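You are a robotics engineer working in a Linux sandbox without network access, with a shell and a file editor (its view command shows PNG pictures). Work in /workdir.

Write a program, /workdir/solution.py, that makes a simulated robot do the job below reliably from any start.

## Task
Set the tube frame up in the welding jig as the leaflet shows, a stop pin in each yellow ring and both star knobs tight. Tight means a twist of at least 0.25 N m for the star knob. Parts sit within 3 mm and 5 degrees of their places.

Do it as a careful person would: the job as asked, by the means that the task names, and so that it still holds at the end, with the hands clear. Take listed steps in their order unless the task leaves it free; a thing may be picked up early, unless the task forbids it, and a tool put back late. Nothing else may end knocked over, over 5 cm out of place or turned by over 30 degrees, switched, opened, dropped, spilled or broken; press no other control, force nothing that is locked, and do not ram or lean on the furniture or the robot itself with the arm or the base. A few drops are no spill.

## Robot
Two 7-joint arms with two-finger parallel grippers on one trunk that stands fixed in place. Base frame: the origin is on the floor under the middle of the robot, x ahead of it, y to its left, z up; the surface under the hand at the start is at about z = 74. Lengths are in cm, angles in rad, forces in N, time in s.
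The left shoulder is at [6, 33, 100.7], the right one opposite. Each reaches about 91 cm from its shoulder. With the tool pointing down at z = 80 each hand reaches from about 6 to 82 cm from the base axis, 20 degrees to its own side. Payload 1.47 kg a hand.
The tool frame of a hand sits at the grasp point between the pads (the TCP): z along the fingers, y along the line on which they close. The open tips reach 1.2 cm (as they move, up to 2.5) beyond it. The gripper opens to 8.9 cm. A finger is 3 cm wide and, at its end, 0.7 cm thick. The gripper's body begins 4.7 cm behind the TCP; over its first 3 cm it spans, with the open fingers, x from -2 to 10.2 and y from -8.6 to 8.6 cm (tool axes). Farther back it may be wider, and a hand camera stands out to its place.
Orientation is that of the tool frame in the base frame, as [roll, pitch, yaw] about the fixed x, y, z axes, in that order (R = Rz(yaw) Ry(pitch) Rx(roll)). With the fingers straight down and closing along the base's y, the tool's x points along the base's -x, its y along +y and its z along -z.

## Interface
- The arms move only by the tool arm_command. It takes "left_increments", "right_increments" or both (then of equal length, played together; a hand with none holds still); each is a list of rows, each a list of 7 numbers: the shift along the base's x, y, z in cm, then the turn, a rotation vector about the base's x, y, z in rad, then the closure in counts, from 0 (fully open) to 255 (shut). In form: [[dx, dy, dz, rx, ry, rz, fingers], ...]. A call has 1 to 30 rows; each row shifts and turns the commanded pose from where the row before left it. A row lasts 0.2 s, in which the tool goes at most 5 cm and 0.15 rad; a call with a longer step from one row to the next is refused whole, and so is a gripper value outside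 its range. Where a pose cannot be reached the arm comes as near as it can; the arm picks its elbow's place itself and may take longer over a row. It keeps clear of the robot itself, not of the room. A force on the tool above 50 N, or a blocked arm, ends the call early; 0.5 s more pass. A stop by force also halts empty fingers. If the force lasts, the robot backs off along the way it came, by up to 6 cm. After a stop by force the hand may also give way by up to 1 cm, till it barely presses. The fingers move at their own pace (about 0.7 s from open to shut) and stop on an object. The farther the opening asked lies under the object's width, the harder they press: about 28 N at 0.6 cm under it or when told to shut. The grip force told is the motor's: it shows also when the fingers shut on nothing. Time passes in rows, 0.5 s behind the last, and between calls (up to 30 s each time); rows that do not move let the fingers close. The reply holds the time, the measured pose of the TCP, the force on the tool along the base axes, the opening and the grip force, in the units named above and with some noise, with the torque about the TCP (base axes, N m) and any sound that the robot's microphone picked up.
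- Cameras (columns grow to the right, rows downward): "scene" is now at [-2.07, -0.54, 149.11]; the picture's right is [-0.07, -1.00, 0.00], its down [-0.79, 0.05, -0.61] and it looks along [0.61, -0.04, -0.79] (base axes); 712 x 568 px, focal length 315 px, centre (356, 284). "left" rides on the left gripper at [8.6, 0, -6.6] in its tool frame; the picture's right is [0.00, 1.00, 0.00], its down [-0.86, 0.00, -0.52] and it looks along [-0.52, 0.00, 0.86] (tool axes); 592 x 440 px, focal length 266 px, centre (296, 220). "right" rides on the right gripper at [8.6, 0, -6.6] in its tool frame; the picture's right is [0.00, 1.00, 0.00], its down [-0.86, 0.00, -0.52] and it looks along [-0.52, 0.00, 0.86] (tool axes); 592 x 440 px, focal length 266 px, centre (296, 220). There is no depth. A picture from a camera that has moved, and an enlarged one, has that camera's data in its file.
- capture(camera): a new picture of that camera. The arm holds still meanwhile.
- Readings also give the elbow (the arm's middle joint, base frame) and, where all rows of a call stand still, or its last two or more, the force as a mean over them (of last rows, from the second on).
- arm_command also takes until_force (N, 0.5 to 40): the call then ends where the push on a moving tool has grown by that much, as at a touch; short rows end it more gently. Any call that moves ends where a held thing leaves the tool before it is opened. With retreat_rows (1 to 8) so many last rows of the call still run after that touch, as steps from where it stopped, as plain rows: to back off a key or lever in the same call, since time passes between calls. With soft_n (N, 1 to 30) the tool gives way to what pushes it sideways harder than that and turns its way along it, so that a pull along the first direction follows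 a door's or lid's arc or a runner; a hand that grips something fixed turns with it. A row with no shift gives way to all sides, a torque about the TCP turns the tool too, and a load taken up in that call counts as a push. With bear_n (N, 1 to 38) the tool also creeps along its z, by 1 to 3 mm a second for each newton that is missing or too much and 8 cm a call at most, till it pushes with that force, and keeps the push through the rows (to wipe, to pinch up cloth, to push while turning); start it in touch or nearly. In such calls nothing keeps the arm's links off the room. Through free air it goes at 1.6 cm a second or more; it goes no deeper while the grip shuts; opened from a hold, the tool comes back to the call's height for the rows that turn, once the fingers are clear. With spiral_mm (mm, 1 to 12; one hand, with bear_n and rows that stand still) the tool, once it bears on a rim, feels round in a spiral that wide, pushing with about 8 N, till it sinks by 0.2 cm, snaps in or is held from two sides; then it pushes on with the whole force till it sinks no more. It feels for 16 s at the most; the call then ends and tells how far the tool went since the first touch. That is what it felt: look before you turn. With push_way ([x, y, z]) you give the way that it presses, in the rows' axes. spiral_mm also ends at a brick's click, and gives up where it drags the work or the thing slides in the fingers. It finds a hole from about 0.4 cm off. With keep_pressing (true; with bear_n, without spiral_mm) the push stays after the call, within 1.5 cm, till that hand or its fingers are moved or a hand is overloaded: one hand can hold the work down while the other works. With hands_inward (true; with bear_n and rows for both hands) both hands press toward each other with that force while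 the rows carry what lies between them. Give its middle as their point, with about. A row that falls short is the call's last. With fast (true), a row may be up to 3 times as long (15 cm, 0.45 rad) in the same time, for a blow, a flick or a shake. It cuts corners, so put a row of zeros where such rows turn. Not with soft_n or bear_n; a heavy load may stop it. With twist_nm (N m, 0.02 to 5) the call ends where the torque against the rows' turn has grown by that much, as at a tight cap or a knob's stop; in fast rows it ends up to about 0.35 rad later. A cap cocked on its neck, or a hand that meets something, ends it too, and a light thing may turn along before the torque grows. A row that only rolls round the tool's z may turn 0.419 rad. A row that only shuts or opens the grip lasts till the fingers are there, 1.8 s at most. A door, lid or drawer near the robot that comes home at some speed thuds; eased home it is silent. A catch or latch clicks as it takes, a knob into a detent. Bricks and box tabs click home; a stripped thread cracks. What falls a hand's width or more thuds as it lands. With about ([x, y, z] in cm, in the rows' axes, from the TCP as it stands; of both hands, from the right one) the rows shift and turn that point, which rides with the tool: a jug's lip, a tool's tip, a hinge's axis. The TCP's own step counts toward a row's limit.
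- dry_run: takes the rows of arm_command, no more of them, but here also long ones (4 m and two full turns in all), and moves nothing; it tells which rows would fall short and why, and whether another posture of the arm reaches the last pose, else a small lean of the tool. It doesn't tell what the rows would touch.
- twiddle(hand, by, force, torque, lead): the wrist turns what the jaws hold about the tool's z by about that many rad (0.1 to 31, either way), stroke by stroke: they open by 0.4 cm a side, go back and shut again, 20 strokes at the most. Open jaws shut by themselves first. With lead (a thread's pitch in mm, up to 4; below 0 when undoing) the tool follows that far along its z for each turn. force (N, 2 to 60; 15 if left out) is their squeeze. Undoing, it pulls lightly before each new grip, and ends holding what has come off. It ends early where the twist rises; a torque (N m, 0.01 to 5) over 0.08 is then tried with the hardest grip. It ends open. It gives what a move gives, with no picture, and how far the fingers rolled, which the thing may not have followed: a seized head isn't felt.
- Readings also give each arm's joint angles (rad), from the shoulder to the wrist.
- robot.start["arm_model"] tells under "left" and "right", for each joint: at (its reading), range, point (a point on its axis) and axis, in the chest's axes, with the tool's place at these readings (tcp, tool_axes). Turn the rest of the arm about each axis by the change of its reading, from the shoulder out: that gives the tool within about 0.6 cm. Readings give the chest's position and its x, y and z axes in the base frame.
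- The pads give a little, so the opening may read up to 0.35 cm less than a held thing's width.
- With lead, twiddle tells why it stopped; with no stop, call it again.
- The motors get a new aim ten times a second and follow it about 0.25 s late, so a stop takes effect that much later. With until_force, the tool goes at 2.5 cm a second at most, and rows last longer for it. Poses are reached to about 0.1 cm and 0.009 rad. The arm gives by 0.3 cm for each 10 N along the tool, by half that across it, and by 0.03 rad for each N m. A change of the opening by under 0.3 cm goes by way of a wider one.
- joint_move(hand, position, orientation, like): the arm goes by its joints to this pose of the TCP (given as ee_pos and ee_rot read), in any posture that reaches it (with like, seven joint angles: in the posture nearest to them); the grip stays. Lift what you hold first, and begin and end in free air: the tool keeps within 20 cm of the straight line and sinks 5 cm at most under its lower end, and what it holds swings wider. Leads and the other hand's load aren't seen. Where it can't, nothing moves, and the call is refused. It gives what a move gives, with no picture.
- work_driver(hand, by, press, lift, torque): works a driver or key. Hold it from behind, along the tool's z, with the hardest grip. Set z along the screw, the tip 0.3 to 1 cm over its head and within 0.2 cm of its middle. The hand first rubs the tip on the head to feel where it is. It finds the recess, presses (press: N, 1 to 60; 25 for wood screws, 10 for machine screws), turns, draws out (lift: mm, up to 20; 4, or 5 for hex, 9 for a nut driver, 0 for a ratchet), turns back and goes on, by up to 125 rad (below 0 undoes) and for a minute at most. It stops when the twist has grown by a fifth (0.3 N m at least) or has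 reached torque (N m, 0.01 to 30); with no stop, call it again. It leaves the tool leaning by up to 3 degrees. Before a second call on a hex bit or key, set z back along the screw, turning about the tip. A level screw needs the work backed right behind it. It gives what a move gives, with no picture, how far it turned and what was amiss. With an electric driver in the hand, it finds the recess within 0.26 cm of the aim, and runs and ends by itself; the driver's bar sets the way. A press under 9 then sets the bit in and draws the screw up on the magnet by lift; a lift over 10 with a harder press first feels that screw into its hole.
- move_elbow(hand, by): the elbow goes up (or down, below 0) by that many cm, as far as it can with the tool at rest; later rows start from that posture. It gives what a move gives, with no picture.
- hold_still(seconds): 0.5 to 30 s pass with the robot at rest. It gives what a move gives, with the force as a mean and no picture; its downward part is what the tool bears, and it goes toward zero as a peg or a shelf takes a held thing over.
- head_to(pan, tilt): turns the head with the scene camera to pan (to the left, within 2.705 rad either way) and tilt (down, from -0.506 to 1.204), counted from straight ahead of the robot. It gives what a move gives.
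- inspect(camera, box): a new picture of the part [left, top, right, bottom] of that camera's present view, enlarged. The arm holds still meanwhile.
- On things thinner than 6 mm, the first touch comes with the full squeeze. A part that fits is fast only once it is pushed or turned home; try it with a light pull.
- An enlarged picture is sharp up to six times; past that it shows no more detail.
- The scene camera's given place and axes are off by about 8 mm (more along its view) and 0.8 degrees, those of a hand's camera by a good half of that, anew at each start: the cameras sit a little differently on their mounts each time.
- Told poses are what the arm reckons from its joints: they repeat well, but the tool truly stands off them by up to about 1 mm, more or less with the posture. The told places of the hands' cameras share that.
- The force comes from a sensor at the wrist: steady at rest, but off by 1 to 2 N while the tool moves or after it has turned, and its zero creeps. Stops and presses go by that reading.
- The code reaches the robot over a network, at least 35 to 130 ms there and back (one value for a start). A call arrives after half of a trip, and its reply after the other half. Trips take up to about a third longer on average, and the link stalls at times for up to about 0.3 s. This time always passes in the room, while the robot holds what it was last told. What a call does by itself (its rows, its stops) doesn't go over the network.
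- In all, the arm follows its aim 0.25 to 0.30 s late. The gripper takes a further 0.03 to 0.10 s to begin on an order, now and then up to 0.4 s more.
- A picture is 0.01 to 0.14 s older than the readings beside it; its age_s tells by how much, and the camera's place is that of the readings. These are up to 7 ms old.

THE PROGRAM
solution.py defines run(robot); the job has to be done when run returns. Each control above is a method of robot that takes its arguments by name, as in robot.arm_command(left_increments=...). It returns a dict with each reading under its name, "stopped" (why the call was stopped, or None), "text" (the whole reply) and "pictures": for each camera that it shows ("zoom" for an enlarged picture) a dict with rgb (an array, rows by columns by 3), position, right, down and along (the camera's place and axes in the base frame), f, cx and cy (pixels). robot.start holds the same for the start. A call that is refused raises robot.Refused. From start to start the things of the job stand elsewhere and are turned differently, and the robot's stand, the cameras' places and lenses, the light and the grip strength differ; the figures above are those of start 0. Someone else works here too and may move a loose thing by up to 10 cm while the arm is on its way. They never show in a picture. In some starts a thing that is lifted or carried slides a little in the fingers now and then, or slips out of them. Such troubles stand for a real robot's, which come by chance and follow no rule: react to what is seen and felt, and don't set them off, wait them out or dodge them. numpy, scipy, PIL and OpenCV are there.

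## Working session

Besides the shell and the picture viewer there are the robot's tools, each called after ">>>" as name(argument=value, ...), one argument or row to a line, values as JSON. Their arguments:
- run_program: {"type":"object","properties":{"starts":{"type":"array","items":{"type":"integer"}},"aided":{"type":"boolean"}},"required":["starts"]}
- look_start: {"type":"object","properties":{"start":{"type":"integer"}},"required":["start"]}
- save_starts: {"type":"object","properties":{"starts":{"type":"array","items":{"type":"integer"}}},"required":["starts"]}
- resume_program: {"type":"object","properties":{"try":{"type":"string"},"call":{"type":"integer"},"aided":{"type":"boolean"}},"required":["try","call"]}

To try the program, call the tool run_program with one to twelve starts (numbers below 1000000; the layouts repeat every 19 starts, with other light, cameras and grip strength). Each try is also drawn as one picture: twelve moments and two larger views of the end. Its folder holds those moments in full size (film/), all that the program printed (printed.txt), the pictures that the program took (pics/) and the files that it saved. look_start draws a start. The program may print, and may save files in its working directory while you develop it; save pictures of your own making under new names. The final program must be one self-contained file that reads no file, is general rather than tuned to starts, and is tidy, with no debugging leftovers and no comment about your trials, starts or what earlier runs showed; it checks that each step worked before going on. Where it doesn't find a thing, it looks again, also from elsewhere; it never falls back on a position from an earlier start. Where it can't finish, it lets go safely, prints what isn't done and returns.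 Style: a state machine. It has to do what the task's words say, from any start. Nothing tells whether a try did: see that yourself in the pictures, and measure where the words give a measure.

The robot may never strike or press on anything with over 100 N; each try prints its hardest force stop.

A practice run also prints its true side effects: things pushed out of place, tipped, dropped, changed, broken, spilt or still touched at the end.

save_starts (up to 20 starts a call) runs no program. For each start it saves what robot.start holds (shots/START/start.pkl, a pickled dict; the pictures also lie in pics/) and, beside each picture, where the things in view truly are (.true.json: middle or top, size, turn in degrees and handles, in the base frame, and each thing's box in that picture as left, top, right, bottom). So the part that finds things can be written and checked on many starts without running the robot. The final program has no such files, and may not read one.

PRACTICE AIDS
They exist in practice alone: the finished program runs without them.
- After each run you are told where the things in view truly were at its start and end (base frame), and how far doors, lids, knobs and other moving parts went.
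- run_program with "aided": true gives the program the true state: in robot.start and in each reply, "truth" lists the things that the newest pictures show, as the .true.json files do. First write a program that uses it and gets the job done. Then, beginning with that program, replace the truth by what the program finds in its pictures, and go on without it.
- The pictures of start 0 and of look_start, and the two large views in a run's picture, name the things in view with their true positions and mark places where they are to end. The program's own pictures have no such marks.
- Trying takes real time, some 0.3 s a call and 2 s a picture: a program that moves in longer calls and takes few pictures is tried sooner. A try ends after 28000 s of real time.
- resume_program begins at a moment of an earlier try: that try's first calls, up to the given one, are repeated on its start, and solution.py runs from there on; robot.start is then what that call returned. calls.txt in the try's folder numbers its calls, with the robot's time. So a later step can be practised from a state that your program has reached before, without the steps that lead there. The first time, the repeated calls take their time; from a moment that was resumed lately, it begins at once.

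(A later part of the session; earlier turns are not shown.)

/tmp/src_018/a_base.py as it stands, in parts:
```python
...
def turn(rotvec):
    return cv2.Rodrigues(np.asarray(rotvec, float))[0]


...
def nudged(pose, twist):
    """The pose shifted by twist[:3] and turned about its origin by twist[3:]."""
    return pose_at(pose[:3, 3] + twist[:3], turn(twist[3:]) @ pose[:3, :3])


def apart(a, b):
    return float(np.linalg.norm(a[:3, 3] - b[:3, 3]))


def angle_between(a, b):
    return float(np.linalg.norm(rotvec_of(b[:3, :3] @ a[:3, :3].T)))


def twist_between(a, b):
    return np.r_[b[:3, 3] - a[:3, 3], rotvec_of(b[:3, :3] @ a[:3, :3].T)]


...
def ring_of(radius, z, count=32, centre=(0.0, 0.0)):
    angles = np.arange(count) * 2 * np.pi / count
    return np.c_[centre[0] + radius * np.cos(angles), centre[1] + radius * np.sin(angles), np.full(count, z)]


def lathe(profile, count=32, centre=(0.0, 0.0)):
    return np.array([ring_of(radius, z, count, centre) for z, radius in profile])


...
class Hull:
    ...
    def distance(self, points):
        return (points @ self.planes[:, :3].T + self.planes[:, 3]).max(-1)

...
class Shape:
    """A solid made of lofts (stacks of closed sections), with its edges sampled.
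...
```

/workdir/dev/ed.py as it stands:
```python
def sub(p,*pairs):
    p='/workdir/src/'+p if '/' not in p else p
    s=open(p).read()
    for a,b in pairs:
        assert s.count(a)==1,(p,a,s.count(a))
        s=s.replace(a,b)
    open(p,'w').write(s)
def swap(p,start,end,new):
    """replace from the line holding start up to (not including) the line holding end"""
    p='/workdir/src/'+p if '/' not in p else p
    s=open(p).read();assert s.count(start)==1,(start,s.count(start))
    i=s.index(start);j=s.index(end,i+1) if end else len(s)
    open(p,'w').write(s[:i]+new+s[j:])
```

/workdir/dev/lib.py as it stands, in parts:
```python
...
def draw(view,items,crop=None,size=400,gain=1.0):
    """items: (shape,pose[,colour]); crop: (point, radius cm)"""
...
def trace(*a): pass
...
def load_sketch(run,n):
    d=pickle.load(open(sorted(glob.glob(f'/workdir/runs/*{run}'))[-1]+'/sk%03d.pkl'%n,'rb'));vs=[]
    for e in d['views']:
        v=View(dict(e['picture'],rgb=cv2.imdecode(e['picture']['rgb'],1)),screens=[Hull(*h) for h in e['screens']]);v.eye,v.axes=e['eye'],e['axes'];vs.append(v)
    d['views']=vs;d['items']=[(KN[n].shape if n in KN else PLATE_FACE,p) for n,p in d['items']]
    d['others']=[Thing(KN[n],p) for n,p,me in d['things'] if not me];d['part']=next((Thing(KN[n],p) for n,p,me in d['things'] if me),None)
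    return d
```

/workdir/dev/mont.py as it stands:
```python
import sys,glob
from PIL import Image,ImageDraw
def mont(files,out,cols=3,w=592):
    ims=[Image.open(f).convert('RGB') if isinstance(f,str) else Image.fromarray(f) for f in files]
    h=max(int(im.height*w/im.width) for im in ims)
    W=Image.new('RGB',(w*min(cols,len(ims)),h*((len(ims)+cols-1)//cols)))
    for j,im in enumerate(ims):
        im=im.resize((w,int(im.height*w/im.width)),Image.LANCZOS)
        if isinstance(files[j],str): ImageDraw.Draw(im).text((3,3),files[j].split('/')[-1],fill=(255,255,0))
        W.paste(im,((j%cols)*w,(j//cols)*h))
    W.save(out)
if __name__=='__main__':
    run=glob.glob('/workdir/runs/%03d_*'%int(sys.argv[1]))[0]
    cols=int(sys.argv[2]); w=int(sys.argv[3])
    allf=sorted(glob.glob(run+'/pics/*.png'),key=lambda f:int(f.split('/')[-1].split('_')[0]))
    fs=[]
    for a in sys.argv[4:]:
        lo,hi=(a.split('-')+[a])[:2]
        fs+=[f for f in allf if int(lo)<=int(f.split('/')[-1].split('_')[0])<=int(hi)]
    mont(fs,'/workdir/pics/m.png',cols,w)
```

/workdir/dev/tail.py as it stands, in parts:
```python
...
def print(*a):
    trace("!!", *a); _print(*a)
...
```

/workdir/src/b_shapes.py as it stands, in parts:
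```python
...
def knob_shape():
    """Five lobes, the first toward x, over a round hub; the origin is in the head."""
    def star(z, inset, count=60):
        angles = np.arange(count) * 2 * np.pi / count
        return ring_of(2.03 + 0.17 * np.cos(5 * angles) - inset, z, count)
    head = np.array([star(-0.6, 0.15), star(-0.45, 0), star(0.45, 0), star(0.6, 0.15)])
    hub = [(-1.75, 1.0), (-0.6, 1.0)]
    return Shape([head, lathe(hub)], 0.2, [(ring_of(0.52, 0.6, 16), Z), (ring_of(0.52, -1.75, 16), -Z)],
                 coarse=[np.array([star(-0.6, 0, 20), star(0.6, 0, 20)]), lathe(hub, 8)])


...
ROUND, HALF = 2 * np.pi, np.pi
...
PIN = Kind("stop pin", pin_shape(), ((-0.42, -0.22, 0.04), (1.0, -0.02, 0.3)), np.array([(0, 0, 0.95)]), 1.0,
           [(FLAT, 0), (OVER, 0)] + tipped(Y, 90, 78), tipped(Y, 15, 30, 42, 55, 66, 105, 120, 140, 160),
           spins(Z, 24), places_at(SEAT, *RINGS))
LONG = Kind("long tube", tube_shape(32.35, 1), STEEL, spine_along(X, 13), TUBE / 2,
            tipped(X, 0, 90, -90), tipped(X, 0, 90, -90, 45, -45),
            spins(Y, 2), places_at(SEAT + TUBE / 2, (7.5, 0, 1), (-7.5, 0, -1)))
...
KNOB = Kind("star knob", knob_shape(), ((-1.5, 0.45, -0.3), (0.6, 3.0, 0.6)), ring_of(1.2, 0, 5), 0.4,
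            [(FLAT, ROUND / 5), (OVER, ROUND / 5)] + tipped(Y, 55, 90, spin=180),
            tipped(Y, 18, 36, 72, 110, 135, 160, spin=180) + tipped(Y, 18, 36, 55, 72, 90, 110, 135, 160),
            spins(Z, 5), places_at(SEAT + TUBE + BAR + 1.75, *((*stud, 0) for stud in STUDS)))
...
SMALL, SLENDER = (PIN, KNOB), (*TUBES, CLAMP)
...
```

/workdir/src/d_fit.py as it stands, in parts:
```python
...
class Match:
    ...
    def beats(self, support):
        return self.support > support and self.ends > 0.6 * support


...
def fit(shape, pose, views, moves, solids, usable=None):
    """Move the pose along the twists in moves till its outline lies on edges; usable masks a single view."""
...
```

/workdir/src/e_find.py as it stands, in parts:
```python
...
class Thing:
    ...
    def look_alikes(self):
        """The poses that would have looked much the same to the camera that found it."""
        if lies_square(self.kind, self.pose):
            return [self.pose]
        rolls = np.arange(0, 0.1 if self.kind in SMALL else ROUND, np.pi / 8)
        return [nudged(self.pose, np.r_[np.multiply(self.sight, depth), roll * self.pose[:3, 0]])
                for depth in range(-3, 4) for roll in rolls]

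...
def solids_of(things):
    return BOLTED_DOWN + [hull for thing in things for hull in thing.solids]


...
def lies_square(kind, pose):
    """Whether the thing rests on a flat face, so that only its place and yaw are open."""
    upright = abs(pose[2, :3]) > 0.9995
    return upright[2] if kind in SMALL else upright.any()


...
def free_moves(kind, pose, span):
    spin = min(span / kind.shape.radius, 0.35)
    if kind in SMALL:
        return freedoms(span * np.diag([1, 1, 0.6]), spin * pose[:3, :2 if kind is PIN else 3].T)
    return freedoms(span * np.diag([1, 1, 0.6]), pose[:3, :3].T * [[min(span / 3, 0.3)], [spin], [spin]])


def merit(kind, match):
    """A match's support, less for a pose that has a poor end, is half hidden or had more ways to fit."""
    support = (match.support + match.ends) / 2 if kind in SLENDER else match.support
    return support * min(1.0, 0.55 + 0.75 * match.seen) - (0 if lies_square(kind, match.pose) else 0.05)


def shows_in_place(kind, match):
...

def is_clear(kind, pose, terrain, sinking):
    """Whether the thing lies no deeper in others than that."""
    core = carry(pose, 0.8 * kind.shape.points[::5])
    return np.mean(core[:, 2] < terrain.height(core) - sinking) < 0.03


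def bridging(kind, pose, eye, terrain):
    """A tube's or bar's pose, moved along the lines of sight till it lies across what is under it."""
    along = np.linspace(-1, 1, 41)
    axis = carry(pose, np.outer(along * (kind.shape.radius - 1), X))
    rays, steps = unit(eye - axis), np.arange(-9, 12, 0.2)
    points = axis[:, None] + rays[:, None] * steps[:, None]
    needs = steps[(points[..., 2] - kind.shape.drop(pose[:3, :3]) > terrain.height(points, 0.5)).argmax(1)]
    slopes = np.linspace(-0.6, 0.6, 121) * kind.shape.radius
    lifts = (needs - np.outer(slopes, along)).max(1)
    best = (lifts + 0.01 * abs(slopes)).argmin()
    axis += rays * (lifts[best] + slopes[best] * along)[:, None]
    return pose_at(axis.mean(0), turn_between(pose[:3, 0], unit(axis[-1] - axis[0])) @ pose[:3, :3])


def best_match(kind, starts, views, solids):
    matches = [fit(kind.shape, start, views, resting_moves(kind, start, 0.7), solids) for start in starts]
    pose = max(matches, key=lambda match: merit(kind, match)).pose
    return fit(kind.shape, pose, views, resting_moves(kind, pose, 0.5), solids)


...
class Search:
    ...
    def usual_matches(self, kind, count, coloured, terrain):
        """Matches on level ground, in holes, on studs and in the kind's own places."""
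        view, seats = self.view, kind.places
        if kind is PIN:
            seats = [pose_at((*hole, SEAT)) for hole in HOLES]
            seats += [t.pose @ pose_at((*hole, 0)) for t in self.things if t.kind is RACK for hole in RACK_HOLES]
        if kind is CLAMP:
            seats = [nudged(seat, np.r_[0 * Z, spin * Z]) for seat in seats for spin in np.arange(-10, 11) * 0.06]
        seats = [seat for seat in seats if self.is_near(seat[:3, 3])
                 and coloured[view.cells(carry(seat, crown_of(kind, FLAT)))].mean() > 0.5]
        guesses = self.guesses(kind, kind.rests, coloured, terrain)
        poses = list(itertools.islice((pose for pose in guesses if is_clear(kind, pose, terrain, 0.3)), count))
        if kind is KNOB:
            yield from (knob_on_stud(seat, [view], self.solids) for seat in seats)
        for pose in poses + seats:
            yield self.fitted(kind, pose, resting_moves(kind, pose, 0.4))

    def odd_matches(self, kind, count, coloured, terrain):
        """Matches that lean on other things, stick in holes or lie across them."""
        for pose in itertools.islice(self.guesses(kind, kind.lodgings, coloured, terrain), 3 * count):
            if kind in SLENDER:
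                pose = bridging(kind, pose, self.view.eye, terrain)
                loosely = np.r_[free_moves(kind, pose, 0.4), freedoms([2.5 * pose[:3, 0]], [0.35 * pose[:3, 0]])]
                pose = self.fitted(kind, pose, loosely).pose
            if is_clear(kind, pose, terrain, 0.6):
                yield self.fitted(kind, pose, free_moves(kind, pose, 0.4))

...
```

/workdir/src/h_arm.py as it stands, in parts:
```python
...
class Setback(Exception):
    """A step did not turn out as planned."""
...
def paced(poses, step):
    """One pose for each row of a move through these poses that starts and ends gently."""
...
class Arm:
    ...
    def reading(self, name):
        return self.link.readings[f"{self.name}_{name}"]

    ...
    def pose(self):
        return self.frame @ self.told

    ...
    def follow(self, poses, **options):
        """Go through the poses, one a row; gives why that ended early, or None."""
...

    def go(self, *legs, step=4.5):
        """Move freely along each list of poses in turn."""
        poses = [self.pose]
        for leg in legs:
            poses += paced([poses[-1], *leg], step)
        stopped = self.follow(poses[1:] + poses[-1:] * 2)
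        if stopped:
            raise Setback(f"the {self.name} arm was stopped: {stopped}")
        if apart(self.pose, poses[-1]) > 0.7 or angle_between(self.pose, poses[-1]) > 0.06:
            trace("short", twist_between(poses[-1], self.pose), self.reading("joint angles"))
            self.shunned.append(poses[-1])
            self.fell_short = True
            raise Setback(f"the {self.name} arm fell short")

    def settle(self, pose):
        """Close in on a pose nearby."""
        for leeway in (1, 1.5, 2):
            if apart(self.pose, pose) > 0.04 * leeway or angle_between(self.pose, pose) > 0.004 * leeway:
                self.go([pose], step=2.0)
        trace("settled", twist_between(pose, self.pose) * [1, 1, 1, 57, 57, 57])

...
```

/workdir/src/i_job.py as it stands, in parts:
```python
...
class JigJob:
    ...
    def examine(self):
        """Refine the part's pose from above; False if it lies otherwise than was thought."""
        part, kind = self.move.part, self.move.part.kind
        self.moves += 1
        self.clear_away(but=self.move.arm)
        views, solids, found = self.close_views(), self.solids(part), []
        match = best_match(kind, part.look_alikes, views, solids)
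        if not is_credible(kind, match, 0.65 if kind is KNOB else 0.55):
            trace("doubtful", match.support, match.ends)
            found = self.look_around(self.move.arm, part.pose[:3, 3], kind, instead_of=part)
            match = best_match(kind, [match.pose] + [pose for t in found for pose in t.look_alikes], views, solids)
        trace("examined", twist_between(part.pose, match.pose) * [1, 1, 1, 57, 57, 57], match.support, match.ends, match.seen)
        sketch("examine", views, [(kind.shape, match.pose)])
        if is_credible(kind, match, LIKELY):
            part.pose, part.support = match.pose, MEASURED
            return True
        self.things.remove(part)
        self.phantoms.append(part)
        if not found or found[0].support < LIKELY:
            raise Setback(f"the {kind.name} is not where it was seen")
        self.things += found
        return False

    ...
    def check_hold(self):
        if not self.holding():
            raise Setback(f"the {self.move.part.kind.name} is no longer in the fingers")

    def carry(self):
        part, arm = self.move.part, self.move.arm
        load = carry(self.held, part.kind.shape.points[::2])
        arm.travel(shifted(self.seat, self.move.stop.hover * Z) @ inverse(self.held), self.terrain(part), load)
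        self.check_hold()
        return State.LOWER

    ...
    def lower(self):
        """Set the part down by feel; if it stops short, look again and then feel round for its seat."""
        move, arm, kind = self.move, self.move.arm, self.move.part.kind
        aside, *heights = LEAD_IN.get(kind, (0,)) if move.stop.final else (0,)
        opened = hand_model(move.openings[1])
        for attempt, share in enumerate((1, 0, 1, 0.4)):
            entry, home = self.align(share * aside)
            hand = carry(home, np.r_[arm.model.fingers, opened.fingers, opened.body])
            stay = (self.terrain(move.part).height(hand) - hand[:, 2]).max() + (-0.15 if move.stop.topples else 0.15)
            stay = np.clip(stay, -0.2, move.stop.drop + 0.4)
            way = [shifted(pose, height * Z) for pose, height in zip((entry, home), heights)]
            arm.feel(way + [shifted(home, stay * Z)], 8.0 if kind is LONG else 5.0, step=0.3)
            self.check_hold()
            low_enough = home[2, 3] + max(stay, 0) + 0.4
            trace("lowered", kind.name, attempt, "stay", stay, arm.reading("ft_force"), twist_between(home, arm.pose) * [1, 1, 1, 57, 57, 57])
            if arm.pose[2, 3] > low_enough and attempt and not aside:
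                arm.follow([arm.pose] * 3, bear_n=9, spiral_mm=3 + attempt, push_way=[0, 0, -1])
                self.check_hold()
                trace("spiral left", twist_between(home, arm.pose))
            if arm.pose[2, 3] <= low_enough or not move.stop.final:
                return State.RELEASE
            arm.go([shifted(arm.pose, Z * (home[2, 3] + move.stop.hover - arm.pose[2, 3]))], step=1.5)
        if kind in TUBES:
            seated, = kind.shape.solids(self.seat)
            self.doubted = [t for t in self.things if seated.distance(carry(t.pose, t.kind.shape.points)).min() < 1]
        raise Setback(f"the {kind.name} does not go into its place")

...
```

```bash
cd /workdir && awk '$0 ~ / 10[12][0-9]\.[0-9]/' runs/019_start24/calls.txt | cut -c1-200 | tail -12; for f in runs/01[7-9]*/trace.txt; do grep -A4 "^lowered star knob 1" $f | grep -E "^(spiral|short|rests)" | cut -c1-70 | tr '\n' ' '; echo; done | grep . ; grep -h -B14 "^lowered star knob 0" runs/01[7-9]*/trace.txt | grep -E "^(grip|lowered|travel)" | awk '/^travel/{a=$2} /^lowered/{printf "%s:%s ", a, $12}'
```

```text
516 1024.0 s arm_command
517 1025.8 s arm_command
518 1028.0 s arm_command
519 1029.4 s arm_command
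spiral left [-0.02 0.04 0.12 0.00 0.00 0.00] 
spiral left [-0.03 0.03 0.03 -0.01 -0.01 0.00] 
rests star knob [0.01 -0.00 0.10 0.00 0.00 -0.07] 0.68 0.45 1.84 rests star knob [0.00 -0.01 0.10 0.00 0.00 0.00] 0.68 0.46 1.93 
spiral left [-0.01 0.04 -0.02 -0.01 0.00 -0.02] 
spiral left [-0.09 0.05 0.09 0.00 -0.00 0.00] spiral left [-0.04 0.03 0.03 -0.00 -0.00 0.00] 
rests star knob [0.00 -0.00 0.09 0.00 0.00 0.31] 0.56 0.37 1.56 
spiral left [-0.04 0.03 0.05 -0.00 0.00 0.00] 
spiral left [-0.05 -0.03 -0.06 0.02 -0.03 -0.00] rests star knob [0.01 -0.01 0.08 -0.00 -0.00 -0.15] 0.82 0.55 1.00 
spiral left [-0.02 0.01 -0.00 -0.00 -0.01 0.00] short [-0.82 -1.04 -0.50 -0.01 0.01 -0.01] [0.29 0.60 0.31 1.46 -0.17  
rests star knob [0.01 0.01 0.07 -0.00 -0.00 -0.08] 0.72 0.48 1.84 
rests star knob [0.02 0.00 0.09 -0.00 -0.00 0.43] 0.75 0.50 2.00 
spiral left [-0.14 0.09 0.12 0.01 -0.01 0.00] 
rests star knob [-0.00 -0.00 0.08 0.00 0.00 -0.05] 0.84 0.56 1.00 
spiral left [-0.03 -0.01 -0.01 -0.01 -0.01 -0.00] short [0.08 0.06 -0.90 -0.00 0.01 0.00] [0.41 0.45 0.13 1.76 -0.16 0.6 
spiral left [-0.06 0.02 -0.02 -0.02 -0.02 -0.00] short [-0.39 0.08 -0.68 -0.00 0.01 0.00] [0.30 0.62 0.38 1.57 -0.15 0. rests star knob [-0.01 -0.01 0.08 -0.00 -0.00 -0.21] 0.83 0.55 1.58 
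left:0.03 left:1.44 left:0.03 left:0.12 left:1.20 left:0.09 left:0.03 left:0.07 left:1.30 left:1.21 left:0.05 left:0.07 left:0.08 left:0.04 left:0.08 right:0.11 left:0.05 left:0.13 left:0.22 left:1.18 right:0.07 left:1.23 left:1.16 left:1.28 left:1.15 left:0.09 left:0.05 left:0.16 left:1.26 left:1.18 right:0.09 left:1.20 left:-0.17 left:-0.23 right:-0.19 right:-0.21 right:-0.20 left:0.81 right:0.09 right:1.28 left:0.15 left:0.05 right:0.10 left:0.12 left:1.30 left:0.05 left:0.10 left:0.05 left:1.27 left:1.23 left:0.05 left:1.20 right:1.32 
```

```bash
cd /workdir && sed -n 510,519p runs/019_start24/calls.txt; cat > solution.py <<'EOF'
import numpy as np
def run(robot):
    def show(n,r): print(n,r["clock"],r["left_ee_pos"],r["left_ee_rot"],r["left_ft_force"],r["left_torque"],r["left_width"],r.get("stopped"))
    show("start",robot.start)
    r=robot.arm_command(left_increments=[[0]*6+[255]]*3,bear_n=9,spiral_mm=4,push_way=[0,0,-1]);show("spiral",r);print(r["text"][:500])
    show("open",robot.arm_command(left_increments=[[0]*6+[86]]*3))
    show("still",robot.arm_command(left_increments=[[0]*6+[86]]*3))
    show("up",robot.arm_command(left_increments=[[0,0,1,0,0,0,86]]*5+[[0]*6+[86]]*2))
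    show("still",robot.arm_command(left_increments=[[0]*6+[86]]*3))
EOF
```

```text
510 1000.9 s arm_command
511 1002.5 s arm_command
512 1002.6 s inspect
513 1002.7 s inspect
514 1004.1 s arm_command
515 1006.0 s arm_command
516 1024.0 s arm_command
517 1025.8 s arm_command
518 1028.0 s arm_command
519 1029.4 s arm_command
```

>>> resume_program(
  try="019_start24",
  call=515,
)

```text
start 24: the program ran to its end; ended at 1030 s after 5 calls; force stops 0; side effects: none; picture: runs/020_start24/film.png
truly, at the start (base frame, cm): stop pin middle [80.7, 20.9, 76.0], turned -99.0 degrees; stop pin middle [54.4, 16.8, 75.2], turned 0.0 degrees; stop pin middle [69.0, 41.8, 76.0], turned 159.0 degrees; stop pin middle [40.4, 22.9, 76.0], turned -48.0 degrees; stop pin middle [89.1, 21.4, 76.0], turned -136.0 degrees; stop pin middle [50.8, 45.1, 76.0], turned -19.0 degrees; stop pin middle [41.4, 9.2, 76.0], turned 45.0 degrees; stop pin middle [45.2, 31.5, 76.0], turned 156.0 degrees; stop pin middle [38.0, 1.5, 76.0], turned 15.0 degrees; stop pin middle [68.9, 16.3, 76.0], turned 160.0 degrees; long mitred tube middle [61.2, -29.1, 75.2], turned -3.0 degrees; short mitred tube middle [36.6, -44.9, 75.2], turned 152.0 degrees; clamp bar middle [59.1, 31.8, 74.6], turned -87.0 degrees; long mitred tube middle [65.5, -36.5, 75.2], turned 0.0 degrees; short mitred tube middle [54.2, -52.2, 75.2], turned 39.0 degrees; clamp bar middle [40.3, 44.6, 74.6], turned -15.0 degrees
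truly, at the end (base frame, cm): stop pin middle [61.5, -8.0, 77.0], turned -162.0 degrees; stop pin middle [51.5, -18.0, 77.0], turned 146.0 degrees; stop pin middle [61.5, -2.9, 77.0], turned 72.0 degrees; stop pin middle [71.5, -18.0, 77.0], turned -90.0 degrees; stop pin middle [71.5, 7.0, 77.0], turned -163.0 degrees; stop pin middle [51.5, 7.0, 77.0], turned -64.0 degrees; stop pin middle [56.5, -23.0, 77.0], turned 11.0 degrees; stop pin middle [56.5, 12.0, 77.0], turned 125.0 degrees; stop pin middle [66.5, -23.0, 77.0], turned -17.0 degrees; stop pin middle [66.5, 12.0, 77.0], turned -124.0 degrees; long mitred tube middle [69.0, -5.4, 78.4], turned 90.0 degrees; short mitred tube middle [61.5, 9.5, 78.4], turned -180.0 degrees; clamp bar middle [61.6, -13.0, 80.3], turned 90.0 degrees; long mitred tube middle [54.0, -5.4, 78.4], turned -90.0 degrees; short mitred tube middle [61.7, -20.5, 78.4], turned 0.0 degrees; clamp bar middle [61.5, 2.0, 80.3], turned -90.0 degrees
start 1006.0 [61.36, 2.16, 85.72] [-3.135, -0.047, -0.942] [-0.2, -0.1, 0.0] [0.01, -0.02, 0.0] 4.28 stopped in row 6 (left hand): the force on the tool changed by as much as was asked; the commanded pose now lies on the row's line, as far along as the tool got
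spiral 1024.0 [61.39, 2.18, 84.54] [-3.137, -0.047, -0.942] [-3.7, 11.1, 9.2] [-0.12, 0.04, -0.03] 4.28 None
clock: 1024.0
left_ee_pos: [61.39, 2.18, 84.54]
left_ee_rot: [-3.137, -0.047, -0.942]
left_ft_force: [-3.7, 11.1, 9.2]
left_mean force: [-1.0, 0.2, 7.37]
left_torque: [-0.12, 0.04, -0.03]
left_width: 4.28
left_gripper_force: 27.3
left_joint angles: [0.284, 0.663, 0.288, 1.499, -0.195, 0.963, -0.326]
left_elbow: [26.68, 25.4, 120.69]
right_ee_pos: [27.0, -41.96, 123.01]
right_ee_rot: [3.137, 0.0, 0.003]
right_ft_force: [1.8, 0.4, 0.5]
right_mean force: [1.93, 0.3, 0.53]
right_torque: [-0.11, 0.25
open 1025.8 [61.39, 2.2, 84.54] [-3.138, -0.047, -0.942] [0.0, 0.3, -0.1] [-0.04, 0.01, 0.0] 5.89 None
still 1027.0 [61.39, 2.2, 84.54] [-3.138, -0.047, -0.942] [0.0, 0.1, 0.0] [-0.01, 0.0, 0.0] 5.89 None
up 1029.0 [61.05, 1.44, 89.07] [-3.138, -0.047, -0.951] [-0.2, 0.1, 0.3] [0.0, -0.02, 0.0] 5.89 None
still 1030.2 [61.05, 1.45, 89.05] [-3.138, -0.047, -0.951] [-0.3, 0.1, 0.5] [0.0, -0.05, 0.0] 5.89 None
```

```bash
cd /workdir && cat > solution.py <<'EOF'
import numpy as np
def run(robot):
    def show(n,r): print(n,r["clock"],r["left_ee_pos"],r["left_ft_force"],r["left_width"],r.get("stopped"))
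    r=robot.arm_command(left_increments=[[0]*6+[255]]*8,bear_n=9,push_way=[0,0,-1]);show("bear",r)
    show("open",robot.arm_command(left_increments=[[0]*6+[86]]*3))
    show("up",robot.arm_command(left_increments=[[0,0,1,0,0,0,86]]*5+[[0]*6+[86]]*2))
EOF
for f in runs/01[7-9]*/trace.txt; do awk '/^== LOWER/{t=$3;s=""} /^lowered/{k=$2} /^spiral/{s=$0} /^== RELEASE/{if(s!="")print k, $3-t, s}' $f; done
```

```text
star 13.5 spiral left [-0.02 0.04 0.12 0.00 0.00 0.00]
star 18.4 spiral left [-0.03 0.03 0.03 -0.01 -0.01 0.00]
star 26.5 spiral left [-0.01 0.04 -0.02 -0.01 0.00 -0.02]
star 11.4 spiral left [-0.09 0.05 0.09 0.00 -0.00 0.00]
star 13 spiral left [-0.04 0.03 0.03 -0.00 -0.00 0.00]
star 12.4 spiral left [-0.04 0.03 0.05 -0.00 0.00 0.00]
star 27.8 spiral left [-0.05 -0.03 -0.06 0.02 -0.03 -0.00]
star 27.8 spiral left [-0.02 0.01 -0.00 -0.00 -0.01 0.00]
star 15.8 spiral left [-0.14 0.09 0.12 0.01 -0.01 0.00]
star 26.2 spiral left [-0.03 -0.01 -0.01 -0.01 -0.01 -0.00]
star 28.9 spiral left [-0.06 0.02 -0.02 -0.02 -0.02 -0.00]
```

>>> resume_program(
  try="019_start24",
  call=515,
)

```text
start 24: the program ran to its end; ended at 1012 s after 3 calls; force stops 0; side effects: none; picture: runs/021_start24/film.png
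truly, at the start (base frame, cm): stop pin middle [80.7, 20.9, 76.0], turned -99.0 degrees; stop pin middle [54.4, 16.8, 75.2], turned 0.0 degrees; stop pin middle [69.0, 41.8, 76.0], turned 159.0 degrees; stop pin middle [40.4, 22.9, 76.0], turned -48.0 degrees; stop pin middle [89.1, 21.4, 76.0], turned -136.0 degrees; stop pin middle [50.8, 45.1, 76.0], turned -19.0 degrees; stop pin middle [41.4, 9.2, 76.0], turned 45.0 degrees; stop pin middle [45.2, 31.5, 76.0], turned 156.0 degrees; stop pin middle [38.0, 1.5, 76.0], turned 15.0 degrees; stop pin middle [68.9, 16.3, 76.0], turned 160.0 degrees; long mitred tube middle [61.2, -29.1, 75.2], turned -3.0 degrees; short mitred tube middle [36.6, -44.9, 75.2], turned 152.0 degrees; clamp bar middle [59.1, 31.8, 74.6], turned -87.0 degrees; long mitred tube middle [65.5, -36.5, 75.2], turned 0.0 degrees; short mitred tube middle [54.2, -52.2, 75.2], turned 39.0 degrees; clamp bar middle [40.3, 44.6, 74.6], turned -15.0 degrees
truly, at the end (base frame, cm): stop pin middle [61.5, -8.0, 77.0], turned -162.0 degrees; stop pin middle [51.5, -18.0, 77.0], turned 146.0 degrees; stop pin middle [61.5, -2.9, 77.0], turned 72.0 degrees; stop pin middle [71.5, 7.0, 77.0], turned -163.0 degrees; stop pin middle [51.5, 7.0, 77.0], turned -64.0 degrees; stop pin middle [56.5, -23.0, 77.0], turned 11.0 degrees; stop pin middle [56.5, 12.0, 77.0], turned 125.0 degrees; stop pin middle [66.5, -23.0, 77.0], turned -17.0 degrees; stop pin middle [66.5, 12.0, 77.0], turned -124.0 degrees; long mitred tube middle [69.0, -5.4, 78.4], turned 90.0 degrees; short mitred tube middle [61.5, 9.5, 78.4], turned -180.0 degrees; clamp bar middle [61.6, -13.0, 80.3], turned 90.0 degrees; long mitred tube middle [54.0, -5.4, 78.4], turned -90.0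 degrees; short mitred tube middle [61.7, -20.5, 78.4], turned 0.0 degrees; clamp bar middle [61.5, 2.0, 80.3], turned -90.0 degrees; square-cut tube middle [61.5, -5.4, 78.4], turned -180.0 degrees
bear 1008.2 [61.39, 2.19, 84.58] [-5.1, 3.3, 9.3] 4.28 None
open 1010.0 [61.38, 2.19, 84.58] [-0.4, 0.0, 0.0] 5.89 None
up 1012.0 [61.4, 2.12, 89.0] [0.1, 0.1, 0.3] 5.89 None
```

```bash
cd /workdir && python3 - <<'EOF'
import sys;sys.path.insert(0,'dev')
from ed import *
sub('i_job.py',
("""            if arm.pose[2, 3] > low_enough and attempt and not aside:
                arm.follow([arm.pose] * 3, bear_n=9, spiral_mm=3 + attempt, push_way=[0, 0, -1])
                self.check_hold()
                trace("spiral left", twist_between(home, arm.pose))
""","""            for spiral in ({}, {"spiral_mm": 3 + attempt}):
                if arm.pose[2, 3] > low_enough and attempt and not aside:
                    arm.follow([arm.pose] * 8, bear_n=9, push_way=[0, 0, -1], **spiral)
                    self.check_hold()
                    trace("spiral left", spiral, twist_between(home, arm.pose))
"""),
("8.0 if kind is LONG else 5.0","8.0 if kind in (LONG, KNOB) else 5.0"))
swap('h_arm.py',"    def go(","    def settle",'''    def go(self, *legs, step=4.5):
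        """Move freely along each list of poses in turn."""
        goal = legs[-1][-1]
        for way in (legs, [[goal]]):
            poses = [self.pose]
            for leg in way:
                poses += paced([poses[-1], *leg], step)
            stopped = self.follow(poses[1:] + poses[-1:] * 2)
            if stopped:
                raise Setback(f"the {self.name} arm was stopped: {stopped}")
            if apart(self.pose, goal) < 0.7 and angle_between(self.pose, goal) < 0.06:
                return
            trace("short", twist_between(goal, self.pose), self.reading("joint angles"))
            if apart(self.pose, goal) > 2:
                break
        self.shunned.append(goal)
        self.fell_short = True
        raise Setback(f"the {self.name} arm fell short")

''')
sub('e_find.py',
("""        rolls = np.arange(0, 0.1 if self.kind in SMALL else ROUND, np.pi / 8)
""","""        rolls = np.arange(0, ROUND, {PIN: ROUND, KNOB: HALF}.get(self.kind, ROUND / 16))
"""),
("""    support = (match.support + match.ends) / 2 if kind in SLENDER else match.support
""","""    support = (match.support + match.ends) / 2 if kind in SLENDER else match.support
    if kind is KNOB and match.pose[2, 2] < -0.5:
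        support *= 1.12  # upside down it has the same outline, and the faint edge of its hub besides
"""))
EOF
cat > dev/t_dbg.py <<'EOF'
from lib import *
cv2.setNumThreads(1)
import re
for f in sorted(glob.glob('runs/019*/trace.txt')+glob.glob('runs/017*/trace.txt')):
    k=None
    for l in open(f):
        if l.startswith(('move','pluck')): k='knob' in l
        if k and re.match(r'sketch \d+ examine',l):
            r,n=f.split('/')[1],int(l.split()[1]);d=load_sketch(r,n);p=d['items'][0][1]
            if lies_square(KNOB,p) and p[2,2]>0: continue
            so=solids_of(d['others']);out=[]
            for flip in (0,np.pi):
                ms=[fit(KNOB.shape,q,d['views'],free_moves(KNOB,q,.5),so) for q in [nudged(p,np.r_[dz*Z,flip*p[:3,0]]) for dz in (-.5,0,.5)]]
                m=max(ms,key=lambda m:m.support);out.append('%s %s %.2f'%(m.pose[:3,3],m.pose[:3,2],m.support))
            print(r,n,*out)
EOF
python3 dev/t_dbg.py
```

```text
019_start23 81 [-1.28 19.7   2.12] [-0.02  1.    0.04] 0.77 [-1.28 19.71  2.12] [ 0.01 -1.   -0.04] 0.46
019_start26 77 [-0.95 22.1  -1.65] [-0.   -0.46  0.89] 0.77 [-0.96 22.12 -1.69] [-0.04  0.45 -0.89] 0.66
019_start26 103 [0.17 7.44 4.53] [-0.01 -0.   -1.  ] 0.68 [0.13 7.46 4.44] [ 0.02 -0.01  1.  ] 0.85
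019_start26 106 [-19.61  -0.09  -1.11] [0.   1.   0.04] 0.80 [-19.61  -0.09  -1.1 ] [-0.01 -1.   -0.04] 0.49
019_start27 88 [-1.41 11.45  1.98] [-0.49 -0.52  0.7 ] 0.74 [-1.41 11.46  1.97] [ 0.48  0.52 -0.7 ] 0.44
019_start27 91 [-1.19 11.57  2.02] [-0.74 -0.01  0.67] 0.63 [-1.17 11.56  2.06] [ 0.74  0.01 -0.68] 0.39
019_start27 94 [-0.06 11.03  2.38] [-0.99  0.01  0.13] 0.47 [-0.03 11.21  2.13] [ 1.   -0.05  0.01] 0.42
019_start27 100 [-21.19  15.06  -1.04] [-0.72 -0.69  0.03] 0.73 [-21.19  15.07  -1.04] [ 0.71  0.7  -0.03] 0.46
019_start29 81 [ 4.15 11.21  2.1 ] [0.01 0.72 0.69] 0.71 [ 4.15 11.21  2.1 ] [-0.01 -0.72 -0.69] 0.43
019_start29 85 [ 4.35 10.75  1.94] [0.7  0.23 0.68] 0.78 [ 4.35 10.75  1.93] [-0.7  -0.22 -0.68] 0.48
019_start29 93 [-19.01   5.06  -1.27] [0.32 0.7  0.64] 0.82 [-19.01   5.05  -1.27] [-0.32 -0.68 -0.66] 0.55
019_start32 73 [ 2.45 11.2  -1.15] [ 0.29 -0.96 -0.06] 0.60 [ 2.48 11.15 -1.09] [-0.3   0.95  0.03] 0.50
019_start32 77 [ 2.53 11.17 -0.98] [ 0.29 -0.96 -0.04] 0.60 [ 2.55 11.14 -0.99] [-0.3   0.95  0.03] 0.50
019_start32 80 [ 4.12 10.31  2.18] [ 0.42 -0.9   0.06] 0.61 [ 4.11 10.3   2.16] [-0.43  0.9  -0.07] 0.39
019_start32 92 [-26.85  -0.16  -1.09] [0.92 0.39 0.04] 0.73 [-26.85  -0.16  -1.09] [-0.92 -0.39 -0.03] 0.45
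019_start35 68 [-0.09 11.45  1.98] [ 0.68 -0.32  0.66] 0.75 [-0.1  11.46  1.96] [-0.67  0.32 -0.67] 0.50
019_start35 74 [-20.23   1.04  -1.27] [0.3  0.69 0.66] 0.84 [-20.23   1.02  -1.28] [-0.3  -0.71 -0.64] 0.57
```

```bash
cd /workdir && python3 - <<'EOF'
import sys;sys.path.insert(0,'dev')
from ed import *
swap('e_find.py',"def is_clear(","def bridging",'''def is_clear(kind, pose, solids, sinking=0.45):
    """Whether the thing, of a pin or knob the head, lies no deeper in the solids than that."""
    core = carry(pose, 0.8 * kind.shape.points[kind.shape.piece == 0][::3])
    near = [hull for hull in solids if (hull.low < core.max(0)).all() and (hull.high > core.min(0)).all()]
    return sum((hull.distance(core) < -sinking).mean() for hull in near) < 0.03


''')
sub('e_find.py',
("if is_clear(kind, pose, terrain, 0.3)), count))","if is_clear(kind, pose, self.solids, 0.2)), count))"),
("if is_clear(kind, pose, terrain, 0.6):","if is_clear(kind, pose, self.solids):"),
("key=lambda match: merit(kind, match)).pose","key=lambda match: merit(kind, match) + is_clear(kind, match.pose, solids)).pose"))
EOF
cat > dev/t_dbg2.py <<'EOF'
from lib import *
ims=[]
for r,n,flip in (('019_start26',77,1),('019_start26',103,0),('019_start26',106,0),('019_start32',73,0)):
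    d=load_sketch(r,n);p=d['items'][0][1];so=solids_of(d['others'])
    q=nudged(p,np.r_[0*Z,flip*np.pi*p[:3,0]]);m=fit(KNOB.shape,q,d['views'],free_moves(KNOB,q,.5),so)
    for v in d['views'][:2]: ims.append(draw(v,[(KNOB.shape,m.pose)],(m.pose[:3,3],3),350))
mont(ims,'pics/m.png',4,350)
EOF
python3 dev/t_dbg2.py
```

```text
(no output)
```

View /workdir/pics/m.png

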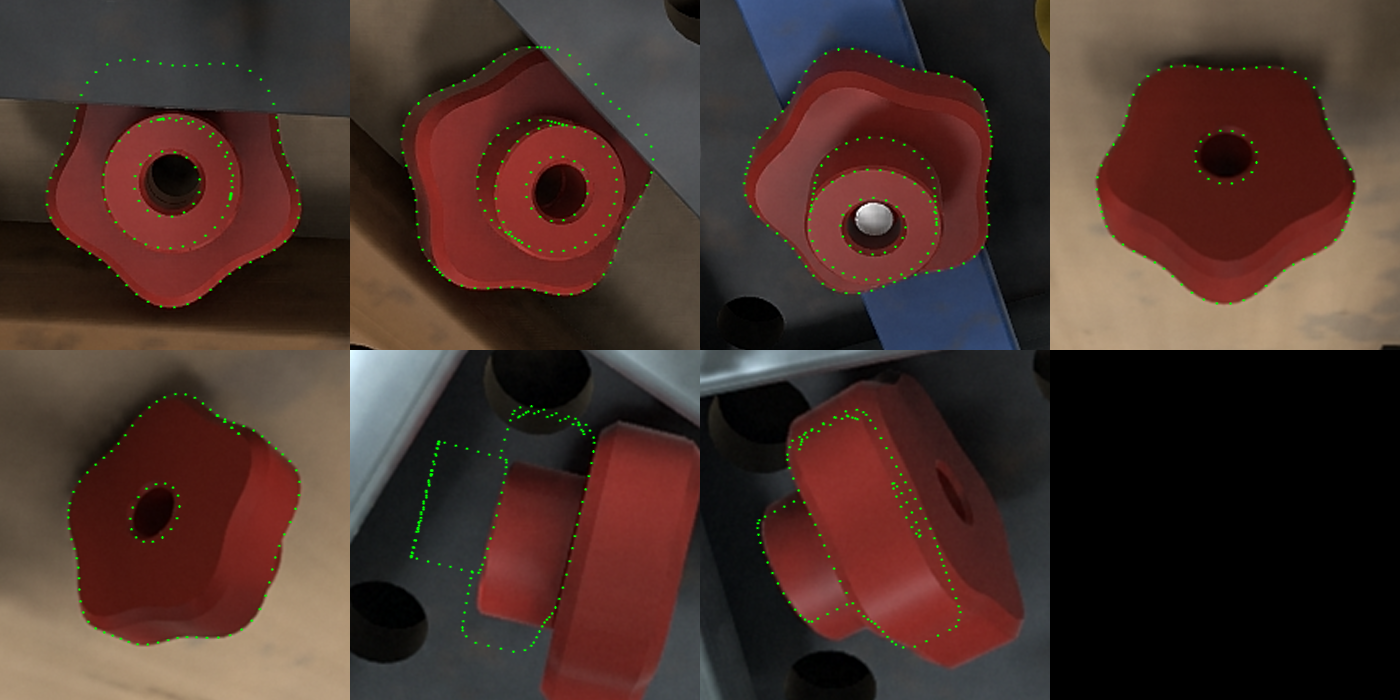

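```bash
cd /workdir && grep -h "^hold" runs/01[7-9]*/trace.txt | awk '{print $NF}' | sort -n | head -8 | tr '\n' ' '; grep -h "^examined" runs/01[7-9]*/trace.txt | awk '{print $NF}' | sort -n | head -8 | tr '\n' ' '; cat > dev/t_dbg2.py <<'EOF'
from lib import *
cv2.setNumThreads(1)
def shape(hub=1.0,top=.52,bot=.52,low=-1.75):
    def star(z, inset, count=60):
        angles = np.arange(count) * 2 * np.pi / count
        return ring_of(2.03 + 0.17 * np.cos(5 * angles) - inset, z, count)
    head = np.array([star(-0.6, 0.15), star(-0.45, 0), star(0.45, 0), star(0.6, 0.15)])
    return Shape([head, lathe([(low, hub), (-0.6, hub)])], 0.2, [(ring_of(top, 0.6, 16), Z), (ring_of(bot, low, 16), -Z)])
D=[]
for r,n,flip in (('019_start26',77,1),('019_start26',103,0),('019_start26',106,0),('019_start23',81,0),('019_start29',85,0),('019_start27',100,0),('019_start26',77,0),('019_start26',103,1),('019_start26',72,0),('019_start26',72,1),('019_start26',75,0),('019_start26',75,1)):
    d=load_sketch(r,n);p=d['items'][0][1];so=solids_of(d['others'])
    D.append((nudged(p,np.r_[0*Z,flip*np.pi*p[:3,0]]),d['views'],so))
for kw in [{},dict(hub=1.05),dict(hub=1.09),dict(hub=1.13),dict(hub=1.08,top=.45),dict(hub=1.08,top=.42),dict(hub=1.08,top=.45,bot=.45),dict(hub=1.08,top=.45,bot=.57),dict(hub=1.08,top=.45,low=-1.82),dict(hub=1.08,top=.45,low=-1.68)]:
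    s=shape(**kw);print(np.array([fit(s,q,v,free_moves(KNOB,q,.4),so).support for q,v,so in D]),kw)
EOF
python3 dev/t_dbg2.py
```

```text
0.78 0.78 0.78 0.78 0.78 0.78 0.79 0.79 0.51 0.59 0.60 0.65 0.66 0.67 0.67 0.67 [0.66 0.68 0.8  0.77 0.78 0.73 0.77 0.85 0.82 0.52 0.74 0.49] {}
[0.76 0.76 0.79 0.76 0.78 0.74 0.77 0.85 0.82 0.52 0.75 0.48] {'hub': 1.05}
[0.81 0.76 0.8  0.77 0.78 0.75 0.77 0.85 0.82 0.52 0.75 0.47] {'hub': 1.09}
[0.73 0.7  0.8  0.77 0.78 0.76 0.77 0.85 0.82 0.51 0.75 0.46] {'hub': 1.13}
[0.81 0.76 0.88 0.84 0.86 0.83 0.81 0.87 0.93 0.52 0.84 0.47] {'hub': 1.08, 'top': 0.45}
[0.81 0.76 0.88 0.84 0.85 0.84 0.81 0.88 0.93 0.52 0.84 0.47] {'hub': 1.08, 'top': 0.42}
[0.86 0.77 0.88 0.84 0.86 0.83 0.81 0.87 0.93 0.53 0.84 0.48] {'hub': 1.08, 'top': 0.45, 'bot': 0.45}
[0.77 0.72 0.88 0.84 0.86 0.83 0.81 0.87 0.93 0.51 0.84 0.47] {'hub': 1.08, 'top': 0.45, 'bot': 0.57}
[0.81 0.75 0.88 0.85 0.86 0.83 0.81 0.87 0.93 0.52 0.84 0.46] {'hub': 1.08, 'top': 0.45, 'low': -1.82}
[0.81 0.75 0.87 0.84 0.86 0.81 0.81 0.87 0.93 0.52 0.83 0.49] {'hub': 1.08, 'top': 0.45, 'low': -1.68}
```

```bash
cd /workdir && python3 - <<'EOF'
import sys;sys.path.insert(0,'dev')
from ed import *
sub('b_shapes.py',("hub = [(-1.75, 1.0), (-0.6, 1.0)]","hub = [(-1.75, 1.08), (-0.6, 1.08)]"),("(ring_of(0.52, 0.6, 16), Z), (ring_of(0.52, -1.75, 16), -Z)","(ring_of(0.44, 0.6, 16), Z), (ring_of(0.45, -1.75, 16), -Z)"))
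sub('e_find.py',("support *= 1.12","support *= 1.25"))
sub('d_fit.py',("and self.ends > 0.6 * support","and self.ends > 0.6 * support and self.seen > 0.3"))
sub('i_job.py',("0.65 if kind is KNOB","0.7 if kind is KNOB"))
EOF
export OMP_NUM_THREADS=1 OPENBLAS_NUM_THREADS=1
(python3 dev/t_sv.py 018_start32:40 018_start24:54 016_start18:70 018_start33:78 019_start26:76 019_start26:80 019_start32:71 > /tmp/a.txt 2>&1 &
python3 dev/t_sv.py 018_start26:81 018_start26:91 018_start31:58 018_start34:77 016_start6:118 016_start15:43 017_start22:23 > /tmp/b.txt 2>&1; wait); cat /tmp/a.txt /tmp/b.txt | cut -c1-150;  for r in 27 29 32; do grep -E "^(move|pluck|examined|!!|around|sketch.*(examine|survey)|width|doubtful|grip)" runs/019_start$r/trace.txt | sed -n '/TEST DROP star/,$p' | head -22 | cut -c1-130; done
```

```text
018_start32:40 51s 21 lost []
    stop pin [-2.19  3.7   1.07] [ 0.    0.04 -1.  ] [-0.11 -0.99 -0.04] 0.47
018_start24:54 10s 21 lost []
    cross tube [  2.81 -11.05   2.42] [ 0.87 -0.43  0.25] [-0.3  -0.06  0.95] 0.50
016_start18:70 9s 21 lost []
    cross tube [ 1.04 -5.51  2.39] [0.97 0.1  0.22] [-0.22 -0.    0.98] 0.56
018_start33:78 5s 21 lost []
    star knob [ 0.01 -7.48  6.21] [0.31 0.95 0.  ] [0. 0. 1.] 0.81
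    star knob [ 5.77 13.94  4.17] [ 0.6 -0.8  0. ] [0. 0. 1.] 0.69
019_start26:76 5s 21 lost []
    star knob [-0.02 -7.49  6.25] [0.31 0.95 0.  ] [0. 0. 1.] 0.82
    star knob [-1.31 22.   -1.32] [ 0.25 -0.03  0.97] [-0.97  0.06  0.25] 0.55
019_start26:80 5s 21 lost []
    star knob [0.13 7.48 4.24] [-0.85  0.52 -0.  ] [ 0. -0. -1.] 0.84
019_start32:71 9s 21 lost []
    star knob [ 4.33 10.44  1.88] [-0.02  0.03  1.  ] [ 0.38 -0.93  0.04] 0.46
018_start26:81 8s 21 lost []
    star knob [ 0.98 10.11  1.98] [ 0.21 -0.62 -0.75] [ 0.21 -0.73  0.66] 0.56
018_start26:91 5s 21 lost [('star knob', array([0.  , 7.5 , 5.35]), False)]
    star knob [-0.02 -7.48  6.25] [1. 0. 0.] [0. 0. 1.] 0.84
    star knob [-3.24  4.13  1.84] [-0.02  0.69  0.72] [ 0.02 -0.72  0.69] 0.59
018_start31:58 6s 21 lost []
    clamp bar [0.02 7.55 3.  ] [1.   0.01 0.  ] [0. 0. 1.] 0.85
    clamp bar [-1.19 14.8   3.02] [ 1.   -0.03  0.  ] [0. 0. 1.] 0.70
018_start34:77 4s 21 lost []
    star knob [-0.02  7.5   6.26] [ 1.   -0.01  0.  ] [0. 0. 1.] 0.80
    star knob [4.29 4.25 1.82] [0.11 0.27 0.96] [-0.43 -0.86  0.29] 0.65
016_start6:118 7s 20 lost []
    star knob [ 4.14 -4.44  2.17] [-0.01  0.01 -1.  ] [ 0.69 -0.72 -0.01] 0.55
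016_start15:43 17s 21 lost []
    long tube [-4.92 -9.26  2.19] [-0.31 -0.95 -0.08] [-0.01 -0.08  1.  ] 0.69
017_start22:23 54s 21 lost []
    stop pin [13.41 32.76 -2.14] [ 0.17  0.   -0.99] [0.99 0.02 0.17] 0.59
    stop pin [-22.92  11.98  -2.06] [ 0.01 -0.01 -1.  ] [-0.7   0.71 -0.01] 0.56
    stop pin [ 9.09 13.14  1.41] [-0.11  0.15 -0.98] [ 0.69 -0.7  -0.18] 0.39
!! carry: TEST DROP star knob[1.95 10.71 9.62]
sketch 87 survey
pluck star knob left 1.83 [-1.17 11.48 1.69] [-0.53 -0.49 0.70]
examined [-0.24 -0.03 0.29 1.11 1.82 2.22] 0.74 0.49 1.74
sketch 88 examine
grip 1.46 (5.00) [1.16 -0.57 1.23] [0.00 0.00 -1.00] None
width 3.10 [-0.20 0.30 4.90] [0.13 -0.11 0.42 -0.40 -0.09 -0.28]
!! grip: the fingers shut to 3.1 cm, which is not the star knob
sketch 89 survey
pluck star knob left 3.68 [-0.88 11.59 1.65] [-0.64 -0.01 0.77]
doubtful 0.63 0.42
around [-0.88 11.59 1.65] ([-1.22 11.61 1.96] [-0.73 -0.03 0.69] 0.55)
examined [-0.30 -0.03 0.40 -0.36 -7.82 0.41] 0.63 0.42 2.00
sketch 91 examine
grip 5.23 (3.50) [1.85 0.18 1.78] [0.28 -0.34 -0.90] None
width 2.12 [-3.00 0.20 11.50] [0.09 -0.32 0.98 -0.32 -0.21 -0.12]
!! grip: the fingers shut to 2.1 cm, which is not the star knob
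sketch 92 survey
pluck star knob left 1.29 [0.42 11.17 1.75] [-0.99 0.06 0.12]
doubtful 0.47 0.31
around [0.42 11.17 1.75] ([-0.23 11.52 2.20] [-0.97 0.13 0.19] 0.39)
examined [-0.48 -0.14 0.63 -1.54 0.81 3.28] 0.47 0.31 1.80
!! carry: TEST DROP star knob[2.69 11.59 9.42]
sketch 79 survey
pluck star knob right 7.36 [4.28 11.20 1.85] [-0.57 -0.82 -0.10]
doubtful 0.29 0.19
around [4.28 11.20 1.85] ([4.13 11.15 1.81] [0.01 0.69 0.72] 0.75)
examined [-0.13 0.01 0.25 -10.35 67.45 -123.60] 0.71 0.47 1.84
sketch 81 examine
grip 12.05 (3.50) [1.61 -2.27 1.86] [0.18 0.40 -0.90] None
width 1.60 [-2.60 1.00 6.30] [-0.12 0.29 0.63 0.46 -0.37 0.53]
!! grip: the fingers shut to 1.6 cm, which is not the star knob
sketch 82 survey
pluck clamp bar left -1.08 [0.04 7.54 3.03] [0.00 0.00 1.00]
examined [-0.01 -0.15 0.00 0.00 0.00 -0.97] 0.71 0.68 1.84
sketch 83 examine
grip -1.08 (3.50) [0.00 0.00 1.78] [0.00 0.00 -1.00] None
width 2.48 [0.10 1.40 0.70] [-0.01 -0.03 -0.02 0.13 -0.12 -0.15]
sketch 84 survey
pluck star knob right 6.09 [4.52 10.69 1.85] [0.74 0.23 0.63]
examined [-0.17 0.06 0.08 11.34 -0.57 10.12] 0.78 0.52 1.76
sketch 85 examine
grip 5.42 (5.00) [2.21 0.54 0.99] [-0.04 0.29 -0.96] None
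width 4.40 [0.10 0.00 0.00] [0.05 0.02 0.08 -0.09 0.10 -0.40]
!! carry: TEST DROP star knob[2.49 12.40 8.39]
sketch 69 survey
pluck clamp bar left -0.44 [0.12 7.56 3.04] [0.00 0.00 1.00]
examined [0.01 -0.00 0.00 0.00 0.00 0.02] 0.76 0.70 1.62
sketch 70 examine
grip -0.44 (3.50) [-0.61 0.00 1.68] [0.34 -0.00 -0.94] None
width 2.48 [-0.50 -0.60 0.00] [-0.02 0.02 0.02 -0.06 -0.19 -0.33]
sketch 71 survey
pluck star knob left 1.91 [4.49 10.42 1.90] [0.20 -0.95 0.25]
doubtful 0.58 0.39
around [4.49 10.42 1.90] ([4.03 10.45 2.05] [0.38 -0.91 0.17] 0.51)
examined [-2.03 0.77 -3.01 18.74 -3.80 5.82] 0.59 0.40 0.65
sketch 73 examine
pluck short tube left -0.27 [0.20 14.96 1.18] [0.00 0.00 1.00]
examined [-0.08 0.04 0.00 0.00 0.00 0.18] 0.60 0.61 1.38
sketch 74 examine
grip -0.27 (3.50) [0.00 0.00 1.78] [0.00 0.00 -1.00] None
width 2.48 [0.20 0.40 -0.40] [0.03 0.02 0.05 0.07 0.28 0.03]
sketch 75 survey
pluck star knob left 1.77 [4.47 10.44 1.91] [0.19 -0.95 0.26]
doubtful 0.59 0.39
around [4.47 10.44 1.91] ([4.03 10.44 2.10] [0.38 -0.91 0.16] 0.54)
```

```bash
cd /workdir && ls runs/019_start24 | grep -v "^sk" | head; ls runs/019_start24/film | head -30 | tr '\n' ' '; for k in long short cross clamp; do echo $k; grep -h "^rests $k" runs/01[89]*/trace.txt | tr -d '[]' | awk '{printf "%.2f ", sqrt($4*$4+$5*$5)}' | tr ' ' '\n' | sort -n | tail -12 | tr '\n' ' '; done; grep -E "^(rests|lowered|settled|hold) ?(short)?" runs/019_start24/trace.txt | grep -B3 "rests short" | cut -c1-120
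```

```text
calls.txt
film
film.png
pics
printed.txt
solution.py
trace.txt
00_0s.png 01_36s.png 02_81s.png 03_165s.png 04_241s.png 05_335s.png 06_420s.png 07_590s.png 08_813s.png 09_1024s.png 10_1216s.png 11_1451s.png long
0.07 0.07 0.07 0.07 0.07 0.07 0.07 0.07 0.08 0.09 0.09 0.15 short
0.11 0.11 0.11 0.12 0.13 0.14 0.14 0.14 0.15 0.16 0.20 0.23 cross
0.05 0.05 0.06 0.07 0.07 0.08 0.08 0.10 0.11 0.13 0.14 0.15 clamp
0.08 0.08 0.08 0.09 0.09 0.09 0.10 0.10 0.10 0.10 0.13 0.13 hold [0.08 0.01 0.01 0.00 -0.45 0.13] 0.73 0.49 1.61
settled [-0.08 0.00 0.02 0.26 -0.09 -0.27]
lowered short tube 0 stay -0.09 [-0.40 -0.50 1.90] [0.12 0.01 0.03 -0.14 0.08 0.30]
rests short tube [0.10 0.02 0.00 0.00 0.00 0.26] 0.74 0.56 1.18
--
hold [0.03 -0.00 -0.02 0.00 0.02 -0.03] 0.73 0.71 1.60
settled [0.02 0.05 -0.01 0.17 -0.01 0.09]
lowered short tube 0 stay -0.20 [0.60 0.40 0.30] [0.12 0.00 0.04 0.17 -0.01 0.09]
rests short tube [0.08 0.01 0.00 0.00 0.00 0.11] 0.67 0.58 1.18
```

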